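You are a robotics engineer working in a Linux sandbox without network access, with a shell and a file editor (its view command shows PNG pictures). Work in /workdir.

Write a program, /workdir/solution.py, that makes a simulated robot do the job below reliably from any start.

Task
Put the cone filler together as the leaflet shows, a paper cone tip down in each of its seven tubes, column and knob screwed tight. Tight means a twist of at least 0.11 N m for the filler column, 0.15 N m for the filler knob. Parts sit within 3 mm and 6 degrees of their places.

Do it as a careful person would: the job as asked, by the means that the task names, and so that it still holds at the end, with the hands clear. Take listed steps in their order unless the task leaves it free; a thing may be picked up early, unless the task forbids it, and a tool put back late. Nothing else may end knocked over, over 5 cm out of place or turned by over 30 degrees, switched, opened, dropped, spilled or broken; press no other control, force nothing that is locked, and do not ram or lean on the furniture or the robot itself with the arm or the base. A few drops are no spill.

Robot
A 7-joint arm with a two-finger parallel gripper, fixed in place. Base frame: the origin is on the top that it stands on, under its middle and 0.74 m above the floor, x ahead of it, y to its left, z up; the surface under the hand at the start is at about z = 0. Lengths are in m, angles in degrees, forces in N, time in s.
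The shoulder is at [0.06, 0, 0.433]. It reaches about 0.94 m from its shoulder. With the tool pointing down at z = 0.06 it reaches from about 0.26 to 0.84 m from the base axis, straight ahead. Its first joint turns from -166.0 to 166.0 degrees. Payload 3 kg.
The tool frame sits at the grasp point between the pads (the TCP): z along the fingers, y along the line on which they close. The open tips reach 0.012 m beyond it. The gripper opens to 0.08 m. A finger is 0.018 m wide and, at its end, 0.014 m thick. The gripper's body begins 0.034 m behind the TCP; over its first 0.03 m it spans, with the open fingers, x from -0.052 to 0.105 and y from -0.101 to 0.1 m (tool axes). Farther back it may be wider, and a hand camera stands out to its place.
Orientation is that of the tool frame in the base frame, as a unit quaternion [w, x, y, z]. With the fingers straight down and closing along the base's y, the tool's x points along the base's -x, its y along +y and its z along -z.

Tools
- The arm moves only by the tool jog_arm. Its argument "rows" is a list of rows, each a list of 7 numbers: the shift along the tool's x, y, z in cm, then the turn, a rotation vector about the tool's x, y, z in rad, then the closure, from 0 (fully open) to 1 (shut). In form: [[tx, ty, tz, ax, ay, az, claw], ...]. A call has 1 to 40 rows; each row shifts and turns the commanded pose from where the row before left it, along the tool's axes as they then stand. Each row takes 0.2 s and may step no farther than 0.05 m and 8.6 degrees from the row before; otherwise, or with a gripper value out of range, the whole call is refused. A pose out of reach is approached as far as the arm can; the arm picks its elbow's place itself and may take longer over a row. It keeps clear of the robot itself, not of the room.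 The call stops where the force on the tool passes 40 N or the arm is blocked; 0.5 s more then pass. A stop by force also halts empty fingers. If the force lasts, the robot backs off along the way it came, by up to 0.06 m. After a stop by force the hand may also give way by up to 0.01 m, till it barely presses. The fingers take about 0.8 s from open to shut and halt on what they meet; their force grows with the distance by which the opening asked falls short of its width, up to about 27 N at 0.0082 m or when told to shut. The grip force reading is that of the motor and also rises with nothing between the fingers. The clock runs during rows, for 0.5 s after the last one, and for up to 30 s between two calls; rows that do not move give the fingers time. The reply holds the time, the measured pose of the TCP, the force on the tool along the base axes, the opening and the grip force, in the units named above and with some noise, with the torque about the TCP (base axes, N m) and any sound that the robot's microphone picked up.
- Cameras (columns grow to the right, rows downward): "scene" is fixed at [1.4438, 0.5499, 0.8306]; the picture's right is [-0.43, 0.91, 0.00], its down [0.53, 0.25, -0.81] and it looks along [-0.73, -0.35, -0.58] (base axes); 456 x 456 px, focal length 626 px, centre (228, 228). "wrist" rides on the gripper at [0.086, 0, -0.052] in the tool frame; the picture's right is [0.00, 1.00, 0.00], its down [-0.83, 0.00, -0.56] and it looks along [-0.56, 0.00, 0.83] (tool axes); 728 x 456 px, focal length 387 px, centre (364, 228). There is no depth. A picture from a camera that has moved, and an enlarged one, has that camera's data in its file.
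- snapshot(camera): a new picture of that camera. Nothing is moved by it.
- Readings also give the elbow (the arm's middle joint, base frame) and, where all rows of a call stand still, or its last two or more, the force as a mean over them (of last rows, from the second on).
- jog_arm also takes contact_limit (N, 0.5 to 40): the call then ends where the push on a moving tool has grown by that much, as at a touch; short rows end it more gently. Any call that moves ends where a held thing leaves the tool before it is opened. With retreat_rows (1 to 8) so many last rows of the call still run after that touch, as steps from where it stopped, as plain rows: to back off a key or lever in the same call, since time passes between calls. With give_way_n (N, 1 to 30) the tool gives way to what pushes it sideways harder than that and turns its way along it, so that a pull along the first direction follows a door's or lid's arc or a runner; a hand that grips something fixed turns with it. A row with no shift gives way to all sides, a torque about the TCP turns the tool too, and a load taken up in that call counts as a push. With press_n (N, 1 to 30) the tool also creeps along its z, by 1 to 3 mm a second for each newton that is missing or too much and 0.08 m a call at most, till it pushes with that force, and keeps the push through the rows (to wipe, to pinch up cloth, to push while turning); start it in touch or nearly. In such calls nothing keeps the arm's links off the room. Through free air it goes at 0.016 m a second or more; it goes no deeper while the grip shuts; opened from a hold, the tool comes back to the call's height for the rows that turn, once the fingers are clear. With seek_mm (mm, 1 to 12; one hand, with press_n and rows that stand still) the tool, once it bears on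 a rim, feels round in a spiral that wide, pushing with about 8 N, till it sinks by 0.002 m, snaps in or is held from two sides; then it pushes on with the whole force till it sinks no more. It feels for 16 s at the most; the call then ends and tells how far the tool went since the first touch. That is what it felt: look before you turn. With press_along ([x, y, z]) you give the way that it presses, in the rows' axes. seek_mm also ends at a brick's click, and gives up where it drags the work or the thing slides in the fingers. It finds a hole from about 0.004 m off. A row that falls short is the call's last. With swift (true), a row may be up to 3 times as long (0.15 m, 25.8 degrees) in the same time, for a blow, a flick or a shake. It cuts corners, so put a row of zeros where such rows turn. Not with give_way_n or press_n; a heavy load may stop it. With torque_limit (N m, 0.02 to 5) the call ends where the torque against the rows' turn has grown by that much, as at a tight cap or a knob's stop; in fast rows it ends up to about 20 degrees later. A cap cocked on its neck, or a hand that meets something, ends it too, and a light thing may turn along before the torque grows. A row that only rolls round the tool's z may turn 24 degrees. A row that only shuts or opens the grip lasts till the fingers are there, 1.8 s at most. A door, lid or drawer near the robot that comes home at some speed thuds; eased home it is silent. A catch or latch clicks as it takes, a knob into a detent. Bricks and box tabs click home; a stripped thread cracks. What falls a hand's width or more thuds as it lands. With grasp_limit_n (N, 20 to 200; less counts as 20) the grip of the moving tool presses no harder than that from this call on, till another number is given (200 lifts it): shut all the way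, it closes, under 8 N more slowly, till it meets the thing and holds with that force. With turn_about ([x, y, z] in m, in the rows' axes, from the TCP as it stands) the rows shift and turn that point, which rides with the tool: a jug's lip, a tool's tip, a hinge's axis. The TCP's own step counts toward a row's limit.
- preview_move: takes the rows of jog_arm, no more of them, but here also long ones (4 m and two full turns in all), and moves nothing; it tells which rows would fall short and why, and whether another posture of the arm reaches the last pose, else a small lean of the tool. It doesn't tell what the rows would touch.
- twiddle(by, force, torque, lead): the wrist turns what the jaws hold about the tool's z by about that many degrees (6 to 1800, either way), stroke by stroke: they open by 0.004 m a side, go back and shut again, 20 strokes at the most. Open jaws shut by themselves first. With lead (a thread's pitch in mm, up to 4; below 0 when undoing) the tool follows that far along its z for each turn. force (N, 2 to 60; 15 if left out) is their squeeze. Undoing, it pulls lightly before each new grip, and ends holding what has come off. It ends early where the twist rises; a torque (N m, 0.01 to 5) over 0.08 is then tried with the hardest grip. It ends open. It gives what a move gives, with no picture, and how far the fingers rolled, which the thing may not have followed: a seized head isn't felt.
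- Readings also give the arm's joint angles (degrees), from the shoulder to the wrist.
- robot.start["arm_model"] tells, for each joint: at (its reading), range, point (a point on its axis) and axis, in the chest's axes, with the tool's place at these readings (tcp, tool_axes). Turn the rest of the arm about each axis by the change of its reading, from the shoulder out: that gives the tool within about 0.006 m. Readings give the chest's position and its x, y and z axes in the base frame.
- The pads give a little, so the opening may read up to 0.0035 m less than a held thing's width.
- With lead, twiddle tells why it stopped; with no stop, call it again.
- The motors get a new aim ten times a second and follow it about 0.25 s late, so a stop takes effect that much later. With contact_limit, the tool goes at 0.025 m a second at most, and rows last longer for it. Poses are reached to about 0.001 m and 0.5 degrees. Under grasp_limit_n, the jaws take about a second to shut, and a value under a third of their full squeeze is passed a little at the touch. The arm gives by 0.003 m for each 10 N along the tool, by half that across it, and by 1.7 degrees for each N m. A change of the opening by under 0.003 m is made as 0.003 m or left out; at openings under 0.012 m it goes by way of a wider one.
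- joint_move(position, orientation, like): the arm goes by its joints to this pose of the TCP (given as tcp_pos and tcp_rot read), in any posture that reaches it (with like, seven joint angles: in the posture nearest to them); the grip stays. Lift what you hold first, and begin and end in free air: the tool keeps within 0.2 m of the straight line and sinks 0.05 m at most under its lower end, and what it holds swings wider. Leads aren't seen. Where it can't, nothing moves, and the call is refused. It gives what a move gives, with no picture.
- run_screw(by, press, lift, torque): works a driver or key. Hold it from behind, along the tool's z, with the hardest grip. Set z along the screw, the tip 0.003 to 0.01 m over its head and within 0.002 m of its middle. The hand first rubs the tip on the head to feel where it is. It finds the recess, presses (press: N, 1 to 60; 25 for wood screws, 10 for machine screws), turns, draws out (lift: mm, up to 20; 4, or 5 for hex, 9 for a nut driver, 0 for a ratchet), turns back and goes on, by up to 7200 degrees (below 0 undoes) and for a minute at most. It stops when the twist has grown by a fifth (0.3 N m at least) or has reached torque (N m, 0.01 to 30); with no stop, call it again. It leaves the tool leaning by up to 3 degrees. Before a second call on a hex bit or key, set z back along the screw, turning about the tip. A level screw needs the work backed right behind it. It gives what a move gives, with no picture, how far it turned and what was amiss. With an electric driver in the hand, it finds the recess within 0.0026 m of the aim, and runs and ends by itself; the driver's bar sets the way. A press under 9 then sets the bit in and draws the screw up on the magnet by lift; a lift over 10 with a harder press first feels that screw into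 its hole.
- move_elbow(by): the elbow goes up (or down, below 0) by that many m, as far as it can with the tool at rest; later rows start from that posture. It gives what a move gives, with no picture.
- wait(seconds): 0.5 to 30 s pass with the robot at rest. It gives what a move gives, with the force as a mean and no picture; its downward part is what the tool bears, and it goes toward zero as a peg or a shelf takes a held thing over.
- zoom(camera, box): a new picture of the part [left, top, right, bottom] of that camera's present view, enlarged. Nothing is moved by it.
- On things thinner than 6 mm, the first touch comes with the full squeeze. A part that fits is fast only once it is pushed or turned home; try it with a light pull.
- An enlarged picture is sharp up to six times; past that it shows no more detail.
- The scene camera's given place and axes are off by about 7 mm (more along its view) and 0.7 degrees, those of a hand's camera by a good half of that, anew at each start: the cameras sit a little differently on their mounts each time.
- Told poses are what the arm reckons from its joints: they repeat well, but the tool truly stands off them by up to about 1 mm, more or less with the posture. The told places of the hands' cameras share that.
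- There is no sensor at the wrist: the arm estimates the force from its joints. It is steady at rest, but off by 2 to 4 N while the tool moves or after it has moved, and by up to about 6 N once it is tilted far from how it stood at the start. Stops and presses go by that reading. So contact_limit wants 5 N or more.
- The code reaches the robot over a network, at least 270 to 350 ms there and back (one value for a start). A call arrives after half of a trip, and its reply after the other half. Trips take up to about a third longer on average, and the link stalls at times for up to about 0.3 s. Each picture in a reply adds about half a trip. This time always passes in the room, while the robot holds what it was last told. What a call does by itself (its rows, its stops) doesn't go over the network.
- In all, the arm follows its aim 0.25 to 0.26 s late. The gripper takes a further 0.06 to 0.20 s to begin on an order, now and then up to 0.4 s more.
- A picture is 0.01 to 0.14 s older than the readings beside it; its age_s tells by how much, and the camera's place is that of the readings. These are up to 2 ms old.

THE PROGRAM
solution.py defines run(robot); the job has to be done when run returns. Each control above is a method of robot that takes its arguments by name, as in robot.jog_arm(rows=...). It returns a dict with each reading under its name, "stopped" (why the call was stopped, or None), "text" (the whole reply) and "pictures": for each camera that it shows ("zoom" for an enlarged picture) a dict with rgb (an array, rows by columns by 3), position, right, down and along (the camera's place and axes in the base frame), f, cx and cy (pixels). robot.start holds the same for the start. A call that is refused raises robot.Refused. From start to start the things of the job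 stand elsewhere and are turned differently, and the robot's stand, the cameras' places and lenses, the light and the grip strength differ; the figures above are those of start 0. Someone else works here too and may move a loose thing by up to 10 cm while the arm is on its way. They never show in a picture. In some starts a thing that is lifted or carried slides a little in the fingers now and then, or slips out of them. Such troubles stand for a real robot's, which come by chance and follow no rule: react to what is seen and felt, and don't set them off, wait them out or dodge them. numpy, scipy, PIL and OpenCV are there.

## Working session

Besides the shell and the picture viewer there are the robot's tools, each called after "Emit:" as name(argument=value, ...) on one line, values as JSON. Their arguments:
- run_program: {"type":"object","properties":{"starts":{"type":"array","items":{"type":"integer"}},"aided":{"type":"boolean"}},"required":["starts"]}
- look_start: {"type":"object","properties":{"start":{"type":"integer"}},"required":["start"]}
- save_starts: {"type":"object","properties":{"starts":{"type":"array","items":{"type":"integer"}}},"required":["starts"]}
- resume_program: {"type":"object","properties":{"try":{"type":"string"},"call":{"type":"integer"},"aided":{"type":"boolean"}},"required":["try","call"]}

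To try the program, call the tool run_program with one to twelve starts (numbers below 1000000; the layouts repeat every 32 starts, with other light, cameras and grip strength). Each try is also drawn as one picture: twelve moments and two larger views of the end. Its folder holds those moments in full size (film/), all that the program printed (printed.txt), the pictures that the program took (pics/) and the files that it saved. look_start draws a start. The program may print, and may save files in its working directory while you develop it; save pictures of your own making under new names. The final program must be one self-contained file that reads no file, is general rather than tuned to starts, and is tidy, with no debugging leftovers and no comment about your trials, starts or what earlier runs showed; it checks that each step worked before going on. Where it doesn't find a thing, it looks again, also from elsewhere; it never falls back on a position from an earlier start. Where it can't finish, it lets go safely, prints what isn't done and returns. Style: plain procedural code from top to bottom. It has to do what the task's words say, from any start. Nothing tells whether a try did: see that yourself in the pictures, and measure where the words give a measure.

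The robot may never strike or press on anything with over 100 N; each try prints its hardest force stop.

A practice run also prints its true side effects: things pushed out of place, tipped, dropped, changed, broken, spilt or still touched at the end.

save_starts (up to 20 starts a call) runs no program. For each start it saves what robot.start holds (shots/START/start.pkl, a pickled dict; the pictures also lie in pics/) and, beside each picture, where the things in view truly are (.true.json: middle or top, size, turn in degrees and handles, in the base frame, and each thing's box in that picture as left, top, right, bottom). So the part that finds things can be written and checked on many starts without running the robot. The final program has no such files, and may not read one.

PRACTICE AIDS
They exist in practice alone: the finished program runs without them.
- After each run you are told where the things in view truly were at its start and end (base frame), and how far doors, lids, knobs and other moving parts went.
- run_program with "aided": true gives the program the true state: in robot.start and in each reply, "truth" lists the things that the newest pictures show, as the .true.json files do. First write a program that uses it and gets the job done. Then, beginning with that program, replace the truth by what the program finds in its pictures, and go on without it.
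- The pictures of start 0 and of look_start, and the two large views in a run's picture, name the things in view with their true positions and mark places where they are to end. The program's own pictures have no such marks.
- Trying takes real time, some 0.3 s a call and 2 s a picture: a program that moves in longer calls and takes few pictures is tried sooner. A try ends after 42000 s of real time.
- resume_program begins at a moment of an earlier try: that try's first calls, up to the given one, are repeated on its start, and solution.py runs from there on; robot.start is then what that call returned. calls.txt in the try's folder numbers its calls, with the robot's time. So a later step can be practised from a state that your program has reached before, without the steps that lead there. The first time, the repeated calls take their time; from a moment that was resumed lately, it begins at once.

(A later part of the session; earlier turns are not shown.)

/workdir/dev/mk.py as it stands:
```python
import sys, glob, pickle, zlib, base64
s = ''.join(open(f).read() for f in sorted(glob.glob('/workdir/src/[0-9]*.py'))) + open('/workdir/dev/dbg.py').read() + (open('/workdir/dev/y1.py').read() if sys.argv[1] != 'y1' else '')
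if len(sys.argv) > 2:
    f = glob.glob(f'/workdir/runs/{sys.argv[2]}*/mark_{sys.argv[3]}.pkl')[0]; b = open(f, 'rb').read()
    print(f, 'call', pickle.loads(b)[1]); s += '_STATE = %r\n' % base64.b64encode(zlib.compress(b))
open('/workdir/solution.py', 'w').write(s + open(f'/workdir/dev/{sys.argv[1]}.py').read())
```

```bash
cd /workdir && python3 - <<'E'
for s in (271,277):
    L=[l.split() for l in open(f'/workdir/runs/098_start{s}/calls.txt')]
    t=[0]+[float(l[1]) for l in L]
    print(s,[(l[0],round(t[i+1]-t[i],1)) for i,l in enumerate(L) if l[3]=='twiddle'])
L=[l.split() for l in open('/workdir/runs/098_start271/calls.txt')]
t=[0]+[float(l[1]) for l in L]
print(' '.join(f"{l[0]}:{l[3][:3]}{t[i+1]-t[i]:.1f}" for i,l in enumerate(L) if 440<=i<512 or i>=527))
E
sed -n '/^def take_readings/,/^def /p' solution.py; sed -n '/^def move(/,/^def /p' solution.py; sed -n '/^def travel(/,/^def /p' solution.py; ls runs/098_start271/pics | sed -n '/png/p' | tr '\n' ' ' | tail -c 900
```

```text
271 [('64', 60.9), ('68', 40.4), ('80', 12.6), ('84', 12.6), ('88', 13.6), ('528', 58.4), ('532', 57.9), ('536', 9.0), ('547', 5.5), ('551', 5.2), ('555', 5.3), ('559', 5.2), ('563', 5.2), ('567', 4.8), ('571', 5.2), ('575', 5.1), ('579', 5.2), ('583', 13.1), ('587', 13.0)]
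277 [('66', 61.1), ('70', 42.2), ('83', 12.6), ('87', 11.9), ('91', 12.9), ('493', 57.5), ('497', 58.1), ('501', 8.9), ('512', 5.2), ('516', 5.2), ('520', 5.2), ('524', 5.1), ('528', 5.1), ('532', 5.2), ('536', 13.4), ('540', 13.4)]
441:zoo0.3 442:jog7.5 443:joi2.4 444:joi1.5 445:joi1.4 446:zoo0.4 447:jog1.5 448:zoo0.3 449:jog2.6 450:jog1.5 451:jog1.8 452:jog1.4 453:sna0.4 454:joi2.1 455:joi2.2 456:joi2.4 457:sna0.4 458:joi3.4 459:sna0.3 460:joi2.8 461:joi2.7 462:joi2.0 463:sna0.4 464:joi1.8 465:sna0.4 466:joi2.9 467:zoo0.4 468:joi5.6 469:zoo0.4 470:joi2.5 471:zoo0.5 472:joi7.9 473:zoo0.5 474:joi2.4 475:joi1.6 476:zoo0.5 477:jog5.1 478:joi2.9 479:joi3.8 480:joi2.7 481:joi1.4 482:joi1.3 483:zoo0.4 484:jog1.6 485:zoo0.4 486:jog2.6 487:jog1.3 488:jog1.7 489:joi2.3 490:joi1.5 491:joi2.2 492:sna0.4 493:jog2.8 494:jog1.1 495:jog1.9 496:jog2.2 497:jog1.3 498:jog1.8 499:zoo0.3 500:jog2.7 501:joi2.3 502:joi1.6 503:joi1.3 504:zoo0.4 505:jog1.6 506:zoo0.4 507:jog2.7 508:jog1.7 509:jog1.7 510:joi1.9 511:joi1.8 512:joi2.5 528:twi58.4 529:jog3.4 530:jog3.7 531:jog1.1 532:twi57.9 533:jog3.4 534:jog3.5 535:jog1.1 536:twi9.0 537:jog3.9 538:jog3.9 539:jog1.0 540:jog2.1 541:zoo0.3 542:jog1.8 543:joi1.8 544:jog1.3 545:jog1.0 546:jog1.2 547:twi5.5 548:jog1.1 549:jog1.0 550:jog1.1 551:twi5.2 552:jog1.1 553:jog1.1 554:jog1.0 555:twi5.3 556:jog1.1 557:jog1.2 558:jog1.1 559:twi5.2 560:jog1.1 561:jog1.0 562:jog1.1 563:twi5.2 564:jog1.0 565:jog1.0 566:jog1.2 567:twi4.8 568:jog1.1 569:jog1.1 570:jog1.1 571:twi5.2 572:jog1.0 573:jog1.1 574:jog1.2 575:twi5.1 576:jog1.1 577:jog1.1 578:jog1.1 579:twi5.2 580:jog1.1 581:jog1.2 582:jog1.0 583:twi13.1 584:jog1.1 585:jog1.1 586:jog1.0 587:twi13.0 588:jog1.1 589:jog1.1 590:jog1.0 591:jog1.9 592:zoo0.4 593:joi3.8 594:zoo0.4 595:joi5.5 596:zoo0.4 597:jog1.4
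def take_readings(job, reply, aim=None):
    """Notes a reply. The aim is kept where the arm got there, else it is where the arm is."""
    w, x, y, z = reply['tcp_rot']
    job['reply'] = reply
    job['place'], job['axes'] = np.array(reply['tcp_pos'], float), Rotation.from_quat([x, y, z, w]).as_matrix()
    arrived = (aim is not None and not reply['stopped'] and np.linalg.norm(aim[0] - job['place']) < 0.003
               and Rotation.from_matrix(aim[1].T @ job['axes']).magnitude() < 0.03)
    job['aim'] = aim if arrived else (job['place'], job['axes'])
    if job['held'] and ('left the tool' in str(reply['stopped']) or reply['gripper_width'] < 0.002):
        lose(job, job['held'], 'slipped out of the fingers')
    return arrived


def forget(job, part):
def move(job, place, axes=None, step=0.03, **options):
    """Goes straight to a pose; tells whether it got there."""
    start, start_axes = job['aim']
    axes = start_axes if axes is None else axes
    twist = Rotation.from_matrix(start_axes.T @ axes).as_rotvec()
    count = int(np.clip(np.ceil(max(np.linalg.norm(place - start) / step, np.linalg.norm(twist) / 0.13)), 1, 40))
    rows = [[*((start_axes @ turn(twist * k / count)).T @ (place - start) * 100 / count), *(twist / count), job['claw']]
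            for k in range(count)]
    return take_readings(job, job['robot'].jog_arm(rows=np.array(rows).tolist(), **options), (np.array(place), axes))


def rise(job, height):
def travel(job, goal, height=None, depth=0.0):
    """Goes by way of a height to a stance, ready to sink on by a depth; tells whether it got there.

    If the arm leaves the plan, there is a new one. If it meets something, that stance and those like it are barred.
    """
    if height is None:
        height = CRUISE_HEIGHT + (np.linalg.norm(job['held']['offset']) if job['held'] else 0.015)
    points = obstacles(job)
    for _ in range(2 if least_strain(goal) < np.inf else 0):
        if any(gap(goal[:3], other[:3]) < 0.03 and abs(wrap(goal[3] - other[3])) < 45 for other in job['barred']):
            break
        path, joints = way_to(job, goal, height, depth, points)
        if path is None or follow(job, path, joints, points):
            return path is not None
        if job['reply']['stopped']:
            job['barred'].append(goal)
    return False


def camera_pose(place, axes, mount):
zoom.png 256_wrist.png 258_wrist.png 267_zoom.png 271_zoom.png 273_zoom.png 281_wrist.png 283_wrist.png 294_zoom.png 302_zoom.png 304_zoom.png 312_wrist.png 314_wrist.png 323_zoom.png 328_zoom.png 330_zoom.png 339_wrist.png 346_zoom.png 350_zoom.png 352_zoom.png 361_wrist.png 368_zoom.png 372_zoom.png 374_zoom.png 382_wrist.png 389_zoom.png 393_zoom.png 395_zoom.png 405_wrist.png 412_zoom.png 417_zoom.png 419_zoom.png 428_wrist.png 435_zoom.png 440_zoom.png 442_zoom.png 449_wrist.png 457_zoom.png 461_zoom.png 463_zoom.png 470_wrist.png 477_zoom.png 480_zoom.png 483_zoom.png 485_zoom.png 490_zoom.png 492_zoom.png 497_scene.png 501_wrist.png 503_wrist.png 507_wrist.png 509_wrist.png 511_zoom.png 513_zoom.png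 515_zoom.png 517_zoom.png 520_zoom.png 528_zoom.png 530_zoom.png 537_wrist.png 544_zoom.png 549_zoom.png 551_zoom.png 559_wrist.png 589_zoom.png 642_zoom.png 644_zoom.png 646_zoom.png 
```

```bash
cd /workdir && cat > solution.py <<'E'
def run(robot):
    print(robot.start['stopped'], '|', robot.start['text'][:500])
E
```

```text
(no output)
```

Emit:
resume_program(try="098_start271", call=523)

```text
start 271: the program ran to its end; ended at 1090 s after 0 calls; force stops 1, the hardest at 40 N; side effects: filler knob is still touched; picture: runs/099_start271/film.png
truly, at the start (base frame, m): filler base middle [0.479, 0.09, 0.017], turned -160.0 degrees; guide disc middle [0.67, -0.017, 0.011], turned 106.0 degrees; cone tube middle [0.831, 0.218, 0.059], turned 173.0 degrees; paper cone middle [0.31, 0.188, 0.061], turned -163.0 degrees; cone tube middle [0.789, 0.224, 0.059], turned 173.0 degrees; paper cone middle [0.269, 0.176, 0.061], turned -163.0 degrees; cone tube middle [0.748, 0.229, 0.059], turned 173.0 degrees; paper cone middle [0.229, 0.163, 0.061], turned -163.0 degrees; cone tube middle [0.706, 0.234, 0.059], turned 173.0 degrees; paper cone middle [0.189, 0.151, 0.061], turned -163.0 degrees; cone tube middle [0.804, 0.171, 0.059], turned 173.0 degrees; paper cone middle [0.304, 0.134, 0.061], turned -163.0 degrees; cone tube middle [0.762, 0.177, 0.059], turned 173.0 degrees; paper cone middle [0.264, 0.122, 0.061], turned -163.0 degrees; cone tube middle [0.721, 0.182, 0.059], turned 173.0 degrees; paper cone middle [0.224, 0.109, 0.061], turned -163.0 degrees
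truly, at the end (base frame, m): filler base middle [0.479, 0.09, 0.017], turned -160.0 degrees; guide disc middle [0.479, 0.09, 0.073], turned 98.0 degrees; cone tube middle [0.52, 0.076, 0.063], turned 35.0 degrees; paper cone middle [0.514, 0.114, 0.069], turned 173.0 degrees; cone tube middle [0.457, 0.053, 0.063], turned -66.0 degrees; paper cone middle [0.446, 0.121, 0.069], turned -139.0 degrees; cone tube middle [0.436, 0.084, 0.063], turned 47.0 degrees; paper cone middle [0.456, 0.054, 0.069], turned 101.0 degrees; cone tube middle [0.483, 0.133, 0.063], turned -79.0 degrees; paper cone middle [0.493, 0.05, 0.069], turned 153.0 degrees; cone tube middle [0.494, 0.05, 0.063], turned -123.0 degrees; paper cone middle [0.482, 0.132, 0.069], turned -150.0 degrees; cone tube middle [0.448, 0.12, 0.063], turned -148.0 degrees; paper cone middle [0.436, 0.084, 0.069], turned -62.0 degrees; cone tube middle [0.514, 0.113, 0.063], turned 75.0 degrees; paper cone middle [0.519, 0.077, 0.069], turned -177.0 degrees
None | clock: 1089.5
tcp_pos: [0.4788, 0.09, 0.1705]
tcp_rot: [0.0, -0.241, 0.971, -0.002]
contact_force: [1.5, -0.9, -2.2]
moment: [0.2, 0.08, 0.04]
gripper_width: 0.0302
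finger_force: 38.9
joint angles: [25.9, 13.5, -11.8, 150.3, 8.9, 16.7, -22.1]
elbow: [0.2041, 0.051, 0.7218]
joints allow a turn about the tool's z of: [180.0, -240.0]
chest position: [-0.0002, 0.0001, 0.4331]
chest axes: [[1.0, 0.0, 0.0], [0.0, 1.0, 0.0], [0.0, 0.0, 1.0]]
stops so far: 1, the hardest at 40 N
```

```bash
cd /workdir && cp final_v17.py solution.py && cmp solution.py final_v17.py && echo restored
```

```text
restored
```

```bash
cd /workdir && cat > dev/stub.py <<'E'
def run(robot):
    print(robot.start['stopped'], '|', robot.start['text'][-160:], robot.start['tcp_pos'], robot.start['contact_force'])
E
cp dev/stub.py solution.py
```

```text
(no output)
```

Emit:
resume_program(try="098_start271", call=88)

```text
start 271: the program ran to its end; ended at 304 s after 0 calls; force stops 0; side effects: none; picture: runs/100_start271/film.png
truly, at the start (base frame, m): filler base middle [0.479, 0.09, 0.017], turned -160.0 degrees; guide disc middle [0.67, -0.017, 0.011], turned 106.0 degrees; cone tube middle [0.831, 0.218, 0.059], turned 173.0 degrees; paper cone middle [0.31, 0.188, 0.061], turned -163.0 degrees; cone tube middle [0.789, 0.224, 0.059], turned 173.0 degrees; paper cone middle [0.269, 0.176, 0.061], turned -163.0 degrees; cone tube middle [0.748, 0.229, 0.059], turned 173.0 degrees; paper cone middle [0.229, 0.163, 0.061], turned -163.0 degrees; cone tube middle [0.706, 0.234, 0.059], turned 173.0 degrees; paper cone middle [0.189, 0.151, 0.061], turned -163.0 degrees; cone tube middle [0.804, 0.171, 0.059], turned 173.0 degrees; paper cone middle [0.304, 0.134, 0.061], turned -163.0 degrees; cone tube middle [0.762, 0.177, 0.059], turned 173.0 degrees; paper cone middle [0.264, 0.122, 0.061], turned -163.0 degrees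; cone tube middle [0.721, 0.182, 0.059], turned 173.0 degrees; paper cone middle [0.224, 0.109, 0.061], turned -163.0 degrees
truly, at the end (base frame, m): filler base middle [0.479, 0.09, 0.017], turned -160.0 degrees; guide disc middle [0.67, -0.017, 0.011], turned 106.0 degrees; cone tube middle [0.831, 0.218, 0.059], turned 173.0 degrees; paper cone middle [0.31, 0.188, 0.061], turned -163.0 degrees; cone tube middle [0.789, 0.224, 0.059], turned 173.0 degrees; paper cone middle [0.269, 0.176, 0.061], turned -163.0 degrees; cone tube middle [0.748, 0.229, 0.059], turned 173.0 degrees; paper cone middle [0.229, 0.163, 0.061], turned -163.0 degrees; cone tube middle [0.706, 0.234, 0.059], turned 173.0 degrees; paper cone middle [0.189, 0.151, 0.061], turned -163.0 degrees; cone tube middle [0.804, 0.171, 0.059], turned 173.0 degrees; paper cone middle [0.304, 0.134, 0.061], turned -163.0 degrees; cone tube middle [0.762, 0.177, 0.059], turned 173.0 degrees; paper cone middle [0.264, 0.122, 0.061], turned -163.0 degrees; cone tube middle [0.721, 0.182, 0.059], turned 173.0 degrees; paper cone middle [0.224, 0.109, 0.061], turned -163.0 degrees
the twist at the wrist rose to the torque asked for | 31]
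chest axes: [[1.0, 0.0, 0.0], [0.0, 1.0, 0.0], [0.0, 0.0, 1.0]]
fingers rolled: 17.0
strokes: 2
stopped: the twist at the wrist rose to the torque asked for [0.4785, 0.0902, 0.1195] [1.3, -0.6, -0.4]
```

```bash
cd /workdir && cp final_v17.py solution.py && cmp solution.py final_v17.py && echo restored
```

```text
restored
```

```bash
cd /workdir && cp dev/stub.py solution.py
```

```text
(no output)
```

Emit:
resume_program(try="098_start271", call=450)

```text
start 271: the program ran to its end; ended at 962 s after 0 calls; force stops 0; side effects: filler dish is still touched; picture: runs/101_start271/film.png
truly, at the start (base frame, m): filler base middle [0.479, 0.09, 0.017], turned -160.0 degrees; guide disc middle [0.67, -0.017, 0.011], turned 106.0 degrees; cone tube middle [0.831, 0.218, 0.059], turned 173.0 degrees; paper cone middle [0.31, 0.188, 0.061], turned -163.0 degrees; cone tube middle [0.789, 0.224, 0.059], turned 173.0 degrees; paper cone middle [0.269, 0.176, 0.061], turned -163.0 degrees; cone tube middle [0.748, 0.229, 0.059], turned 173.0 degrees; paper cone middle [0.229, 0.163, 0.061], turned -163.0 degrees; cone tube middle [0.706, 0.234, 0.059], turned 173.0 degrees; paper cone middle [0.189, 0.151, 0.061], turned -163.0 degrees; cone tube middle [0.804, 0.171, 0.059], turned 173.0 degrees; paper cone middle [0.304, 0.134, 0.061], turned -163.0 degrees; cone tube middle [0.762, 0.177, 0.059], turned 173.0 degrees; paper cone middle [0.264, 0.122, 0.061], turned -163.0 degrees; cone tube middle [0.721, 0.182, 0.059], turned 173.0 degrees; paper cone middle [0.224, 0.109, 0.061], turned -163.0 degrees
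truly, at the end (base frame, m): filler base middle [0.479, 0.09, 0.017], turned -160.0 degrees; guide disc middle [0.659, -0.022, 0.011], turned 100.0 degrees; cone tube middle [0.52, 0.077, 0.063], turned 35.0 degrees; paper cone middle [0.515, 0.114, 0.069], turned 175.0 degrees; cone tube middle [0.457, 0.053, 0.063], turned -65.0 degrees; paper cone middle [0.447, 0.12, 0.069], turned -137.0 degrees; cone tube middle [0.65, 0.234, 0.024], turned 142.0 degrees; paper cone middle [0.456, 0.054, 0.069], turned 102.0 degrees; cone tube middle [0.482, 0.133, 0.063], turned -70.0 degrees; paper cone middle [0.494, 0.049, 0.069], turned 144.0 degrees; cone tube middle [0.494, 0.049, 0.063], turned -140.0 degrees; paper cone middle [0.482, 0.132, 0.069], turned -149.0 degrees; cone tube middle [0.448, 0.12, 0.063], turned -143.0 degrees; paper cone middle [0.436, 0.083, 0.065], turned -61.0 degrees; cone tube middle [0.515, 0.114, 0.063], turned 76.0 degrees; paper cone middle [0.519, 0.077, 0.069], turned -175.0 degrees
None | ts allow a turn about the tool's z of: [160.0, -260.0]
chest position: [-0.0002, 0.0001, 0.4331]
chest axes: [[1.0, 0.0, 0.0], [0.0, 1.0, 0.0], [0.0, 0.0, 1.0]] [0.2658, -0.0571, 0.028] [1.7, 0.2, 1.1]
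```

```bash
cd /workdir && cp final_v17.py solution.py && cmp solution.py final_v17.py && echo restored; sed -n '/^def grasp/,/^def /p;/^def fetch/,/^def /p;/^def pick/,/^def /p;/^def set_jaws/,/^def /p' solution.py
```

```text
restored
def set_jaws(job, opening, **options):
    """Drives the jaws to an opening; returns the one that they reached."""
    job['claw'] = float(np.clip(1 - opening / 0.08, 0, 1))
    take_readings(job, job['robot'].jog_arm(rows=[[0] * 6 + [job['claw']]], **options), job['aim'])
    return job['reply']['gripper_width']


def way_to(job, goal, height, depth, points):
def pick_up(job, part, stances):
    """Takes a part in the first of these stances that the arm gets to; returns that stance."""
    kind, before = part['kind'], dict(part)
    set_jaws(job, GRIP[kind][2])
    planned = next((stance for stance in stances[:6] if travel(job, raised(stance, HOVER), depth=HOVER)), None)
    if planned is None:
        raise Trouble(f'the {kind} is out of reach')
    view = sight(job, part, 0.015)
    stance = raised(moved_with(planned, before, part), BULK[kind][-1][1] + 0.024 - GRIP[kind][0])
    move(job, stance[:3], tool_axes(stance))
    sight(job, part, 0.003, [view])
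    stance = moved_with(planned, before, part)
    if not any(move(job, stance[:3], tool_axes(stance), step=0.004, contact_limit=8) for _ in range(2)):
        raise Trouble(f'the hand met something on its way down to the {kind}')
    shut_on(job, kind)
    job['fixed'] = np.vstack([job['fixed'], *(pillar(*cylinder) for cylinder in holder(part))])
    part.update(state='held', knocked=is_lying(part), offset=job['axes'].T @ (part['place'] - job['place']) * [1, 0, 1],
                turn=job['axes'].T @ part['frame'])
    job['held'] = part
    move(job, job['aim'][0] + UP * 0.035, step=0.01)
    if kind in WIDE:
        step_clear(job)
    return stance


def hand_view(view, kind):
def fetch(job, kind, seat):
    """Gets a part into the hand: strays first, unless the job is stuck."""
    strays, loose = parts_of(job, kind, 'stray'), parts_of(job, kind, 'loose')
    free = (strays or loose) if job['stalled'] < 2 else (loose or strays)
    if not free:
        raise Trouble(f'no {kind} was found')
    part = min(free, key=lambda part: abs(gap(part['place'], SHOULDER) - 0.5))
    if is_lying(part):
        raise_part(job, part)
    if kind in WIDE and not cheapest(grip_stances(job, part, seat), 25):
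        drag_in(job, part)
    if not job['held']:
        pick_up(job, part, cheapest(grip_stances(job, part, seat)))


# ---------------------------------------------------------------- the job

# Setbacks in a row, with no step gained, after which the job is given up.
PATIENCE = 6


def fit_part(job, kind, hole):
```

```bash
cd /workdir && sed -n '88p;450p;523p' runs/098_start271/calls.txt; grep -n -i "stop" dev/dbg.py | cut -c1-220; python3 dev/mk.py y1
```

```text
88 303.8 s twiddle
450 952.6 s jog_arm
523 1089.5 s jog_arm
44:        log('  #%d LOST t%.0f' % (_CALLS[0], r['clock']), mm(job['place']), r['gripper_width'], r['stopped']); raise
45:    log('  #%d %s t%.0f' % (_CALLS[0], getattr(job['robot'], 'last', '')[:4], r['clock']), np.round(stance_of(job['place'], job['axes']) * [1000, 1000, 1000, 1, 1], 1).tolist(), 'q', np.round(r['joint angles']).astype
```

Emit:
run_program(starts=[271])

```text
start 271: the program ran to its end; ended at 1291 s after 542 calls; force stops 0; side effects: none; picture: runs/102_start271/film.png
truly, at the start (base frame, m): filler base middle [0.479, 0.09, 0.017], turned -160.0 degrees; guide disc middle [0.67, -0.017, 0.011], turned 106.0 degrees; cone tube middle [0.831, 0.218, 0.059], turned 173.0 degrees; paper cone middle [0.31, 0.188, 0.061], turned -163.0 degrees; cone tube middle [0.789, 0.224, 0.059], turned 173.0 degrees; paper cone middle [0.269, 0.176, 0.061], turned -163.0 degrees; cone tube middle [0.748, 0.229, 0.059], turned 173.0 degrees; paper cone middle [0.229, 0.163, 0.061], turned -163.0 degrees; cone tube middle [0.706, 0.234, 0.059], turned 173.0 degrees; paper cone middle [0.189, 0.151, 0.061], turned -163.0 degrees; cone tube middle [0.804, 0.171, 0.059], turned 173.0 degrees; paper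 cone middle [0.304, 0.134, 0.061], turned -163.0 degrees; cone tube middle [0.762, 0.177, 0.059], turned 173.0 degrees; paper cone middle [0.264, 0.122, 0.061], turned -163.0 degrees; cone tube middle [0.721, 0.182, 0.059], turned 173.0 degrees; paper cone middle [0.224, 0.109, 0.061], turned -163.0 degrees
truly, at the end (base frame, m): filler base middle [0.478, 0.09, 0.017], turned -160.0 degrees; guide disc middle [0.478, 0.09, 0.073], turned 98.0 degrees; cone tube middle [0.519, 0.077, 0.063], turned -109.0 degrees; paper cone middle [0.514, 0.114, 0.069], turned 176.0 degrees; cone tube middle [0.456, 0.053, 0.063], turned -65.0 degrees; paper cone middle [0.448, 0.12, 0.069], turned -97.0 degrees; paper cone middle [0.456, 0.054, 0.069], turned 101.0 degrees; cone tube middle [0.482, 0.133, 0.063], turned -71.0 degrees; paper cone middle [0.494, 0.049, 0.069], turned 144.0 degrees; cone tube middle [0.493, 0.05, 0.063], turned -123.0 degrees; paper cone middle [0.483, 0.133, 0.069], turned -150.0 degrees; paper cone middle [0.436, 0.084, 0.069], turned -63.0 degrees; cone tube middle [0.515, 0.114, 0.063], turned 76.0 degrees; paper cone middle [0.519, 0.076, 0.069], turned -174.0 degrees; filling dish middle [0.478, 0.089, 0.129], turned 48.0 degrees; filler knob middle [0.478, 0.09, 0.155], turned -1.0 degrees
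The cone filler is put together.
```

```bash
cd /workdir && cp final_v17.py solution.py && cmp solution.py final_v17.py && echo restored; d=$(ls -d runs/*_start271 | tail -1); echo $d; grep -n -i "stop\|TROUBLE\|NOT IN\|FELT" $d/log.txt | cut -c1-220 | head -30
```

```text
restored
runs/102_start271
94:  #53 jog_ t115 [478.6, 89.9, 124.5, -203.7, -0.2] q [13, 22, -1, 148, 2, 10, -146] F [1.2, -0.2, -3.1] M [-0.03, 0.18, 0.08] w 0.0131 39.0 NOT stopped in row 7: the force on the tool changed by as much as was asked; 
96:  #55 jog_ t118 [478.5, 89.9, 124.6, -203.5, -0.1] q [13, 22, 0, 148, 2, 10, -146] F [-1.2, -2.1, 7.4] M [0.0, 0.16, -0.01] w 0.0131 39.3 NOT stopped in row 4: the force on the tool changed by as much as was asked; th
114:  TEXT twiddle mean force: [0.38, 1.2, 0.11] | fingers rolled: 438.0 | strokes: 4 | stopped: the twist at the wrist rose to the torque asked for
134:  TEXT twiddle mean force: [0.52, -0.51, 0.62] | fingers rolled: 0.0 | strokes: 2 | stopped: the twist at the wrist rose to the torque asked for
140:  TEXT twiddle mean force: [1.28, 0.6, -0.31] | fingers rolled: 0.0 | strokes: 2 | stopped: the twist at the wrist rose to the torque asked for
146:  TEXT twiddle mean force: [1.62, -1.45, 0.13] | fingers rolled: 1.0 | strokes: 2 | stopped: the twist at the wrist rose to the torque asked for
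272:  #158 jog_ t413 [483.3, 134.3, 120.0, -246.5, 14.3] q [40, 26, -21, 144, -26, 13, -66] F [-0.4, 0.0, 0.2] M [0.03, 0.09, -0.04] w 0.0186 39.0 NOT stopped in row 3: the force on the tool changed by as much as was ask
274:  #160 jog_ t415 [484.0, 134.7, 120.1, -246.7, 14.3] q [40, 26, -20, 144, -26, 13, -66] F [0.1, -0.9, -1.5] M [0.04, -0.15, -0.05] w 0.0186 38.7 NOT stopped in row 2: the force on the tool changed by as much as was a
278:FELT [-2.2, -1.3, -5.9]
837:  #473 jog_ t1006 [478.2, 90.5, 169.8, -252.0, 0.2] q [11, 13, 1, 150, -1, 16, -95] F [-0.3, 0.0, 1.1] M [0.05, -0.07, 0.18] w 0.0302 37.9 NOT stopped in row 4: the force on the tool changed by as much as was asked; 
839:  #475 jog_ t1009 [478.7, 90.8, 169.8, -252.0, -0.0] q [11, 13, 1, 150, -1, 16, -95] F [0.7, -0.7, 1.3] M [0.22, 0.09, 0.14] w 0.0302 37.7 NOT stopped in row 3: the force on the tool changed by as much as was asked; 
841:  TEXT jog_arm mean force: [0.78, -0.84, 5.96] | joints allow a turn about the tool's z of: [260.0, -160.0] | the tool went since the first touch: [-0.0002, -0.0001, 0.0] | stopped in row 3: it sank and bears again, 
842:  #476 jog_ t1019 [478.5, 90.5, 169.8, -251.4, 0.0] q [10, 13, 2, 150, -2, 16, -95] F [-0.7, 1.4, -0.5] M [0.02, 0.13, 0.11] w 0.0302 38.6 NOT stopped in row 3: it sank and bears again, or is held from two sides; the
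918:  TEXT twiddle mean force: [1.54, 0.73, 0.56] | fingers rolled: 0.0 | strokes: 2 | stopped: the twist at the wrist rose to the torque asked for
924:  TEXT twiddle mean force: [0.34, 0.38, 0.03] | fingers rolled: 0.0 | strokes: 2 | stopped: the twist at the wrist rose to the torque asked for
```

```bash
cd /workdir && cmp solution.py final_v17.py && echo final; python3 - <<'E'
L=[l.split() for l in open('/workdir/runs/098_start271/calls.txt')]
t=[0]+[float(l[1]) for l in L]
print(' '.join(f"{l[0]}:{l[3][:3]}{t[i+1]-t[i]:.1f}" for i,l in enumerate(L) if 100<=i<215))
E
sed -n '262,290p' runs/102_start271/log.txt | cut -c1-150
```

```text
final
101:zoo0.5 102:jog2.6 103:jog2.0 104:jog1.7 105:joi2.0 106:joi2.2 107:sna0.3 108:jog2.7 109:jog1.2 110:jog1.8 111:jog2.8 112:jog1.3 113:jog1.9 114:zoo0.4 115:jog3.2 116:joi3.8 117:joi1.2 118:zoo0.4 119:jog1.5 120:zoo0.4 121:jog2.7 122:jog1.7 123:jog1.7 124:joi1.9 125:joi2.8 126:jog2.3 127:sna0.4 128:jog3.7 129:sna0.4 130:jog1.5 131:jog1.0 132:jog1.8 133:jog2.2 134:jog1.4 135:jog1.3 136:jog1.6 137:zoo0.4 138:jog3.3 139:joi1.5 140:joi2.2 141:zoo0.4 142:jog1.5 143:zoo0.5 144:jog2.8 145:jog1.5 146:jog1.7 147:joi2.0 148:joi3.2 149:jog2.2 150:sna0.5 151:jog3.6 152:sna0.4 153:jog1.6 154:jog1.1 155:jog1.8 156:jog2.1 157:jog1.5 158:jog1.2 159:jog1.7 160:zoo0.4 161:jog3.6 162:joi1.5 163:joi2.5 164:zoo0.3 165:jog1.5 166:zoo0.5 167:jog2.7 168:jog1.3 169:jog1.7 170:joi2.1 171:joi2.9 172:jog2.2 173:sna0.4 174:jog3.7 175:sna0.3 176:jog1.7 177:jog1.1 178:jog1.9 179:jog2.0 180:jog1.7 181:jog1.1 182:jog1.2 183:jog1.4 184:jog1.6 185:zoo0.4 186:jog3.1 187:joi1.7 188:joi3.8 189:joi1.1 190:zoo0.4 191:jog1.5 192:zoo0.5 193:jog2.7 194:jog1.4 195:jog1.6 196:joi4.0 197:joi1.5 198:jog2.3 199:sna0.4 200:jog3.6 201:sna0.5 202:jog1.6 203:jog1.0 204:jog1.9 205:jog2.2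 206:jog1.6 207:jog1.7 208:jog1.6 209:zoo0.5 210:jog3.0 211:joi1.8 212:joi5.7 213:joi1.4 214:zoo0.3 215:jog1.7
lowered [-0.0, -0.9, -0.6]
  look 36
held tube 1 score 0.68 moved [0.2, 0.0, -0.2] turned [-0. -0. -0.] offset [-23.5, -0.4, 97.0] 
mouth disc 0.76 [1.2, 0.2, 0.8] -0.7
  #154 jog_ t406 [483.5, 133.5, 173.1, -246.7, 14.3] q [41, 16, -22, 147, -26, 20, -69] F [1.5, -0.1, -1.0] M [-0.01, 0.08, -0.01] w 0.0186 38.9  
  #155 jog_ t407 [483.4, 134.0, 168.7, -246.7, 14.3] q [41, 16, -21, 146, -26, 20, -69] F [0.7, -0.6, -1.4] M [0.01, 0.0, -0.05] w 0.0186 39.0  
  #156 jog_ t409 [483.9, 133.8, 155.5, -246.7, 14.3] q [41, 19, -21, 146, -26, 18, -68] F [1.1, 0.4, -0.4] M [0.06, 0.11, 0.0] w 0.0186 39.1  
lowered [0.7, 0.1, -0.3]
  #157 jog_ t411 [484.0, 134.7, 125.8, -246.5, 14.3] q [40, 24, -21, 144, -26, 14, -67] F [1.6, -0.9, 1.2] M [0.01, 0.15, -0.05] w 0.0186 38.9  
lowered [0.1, 0.4, -1.0]
  #158 jog_ t413 [483.3, 134.3, 120.0, -246.5, 14.3] q [40, 26, -21, 144, -26, 13, -66] F [-0.4, 0.0, 0.2] M [0.03, 0.09, -0.04] w 0.0186 39.0 NOT sto
  #159 jog_ t414 [483.2, 134.3, 121.8, -246.5, 14.3] q [40, 25, -21, 144, -26, 13, -66] F [0.4, -0.7, -0.8] M [0.23, 0.03, -0.08] w 0.0186 38.5  
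  #160 jog_ t415 [484.0, 134.7, 120.1, -246.7, 14.3] q [40, 26, -20, 144, -26, 13, -66] F [0.1, -0.9, -1.5] M [0.04, -0.15, -0.05] w 0.0186 38.7 NOT s
lowered [0.1, 0.4, 4.3]
  TEXT jog_arm mean force: [0.73, -0.83, 5.99] | joints allow a turn about the tool's z of: [250.0, -170.0] | the tool went since the first touch: [-0
  #161 jog_ t433 [480.5, 133.2, 109.9, -245.8, 14.7] q [41, 27, -21, 144, -29, 10, -64] F [4.9, -2.2, 5.8] M [-0.09, 0.02, -0.05] w 0.0186 39.0 NOT 
FELT [-2.2, -1.3, -5.9]
  #162 jog_ t435 [480.6, 133.0, 109.8, -245.8, 14.6] q [41, 27, -21, 144, -29, 10, -64] F [1.6, -1.3, -0.8] M [0.19, 0.14, -0.02] w 0.0237 0.0  
  #163 jog_ t437 [478.5, 133.3, 157.1, -245.8, 14.1] q [39, 18, -20, 147, -28, 18, -67] F [2.0, -0.2, -2.1] M [0.06, 0.31, -0.12] w 0.0237 0.0 NOT 
  look 37
SEATED tube 0.7 [0.4, 0.0, -0.0] 18.0
MARK tube1 164 cpu 33
STEP tube 2
grips [(13.3, [122.0, 14.0]), (14.4, [-34.0, 14.0]), (14.5, [170.0, 14.0])]
cheapest [(13.3, [0.76, 0.18, 0.11, 122.17, 14.0]), (14.4, [0.76, 0.18, 0.11, -33.83, 14.0])]
  #165 jog_ t441 [478.6, 133.4, 156.9, -245.7, 14.2] q [39, 18, -20, 147, -28, 18, -67] F [1.7, -0.3, -1.9] M [0.08, 0.29, -0.12] w 0.0276 0.1  
way 4.9 0.2 24.5
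  #166 join t442 [549.6, 143.9, 200.2, -243.9, 14.2] q [26, 17, -8, 136, -26, 28, -75] F [0.1, -0.7, 0.2] M [-0.04, 0.04, -0.1] w 0.0276 0.1  
  #167 join t445 [762.0, 176.9, 175.8, -237.8, 14.2] q [18, 48, -2, 86, -18, 44, -93] F [0.2, -1.3, -0.5] M [0.07, 0.01, -0.04] w 0.0276 0.1  
```

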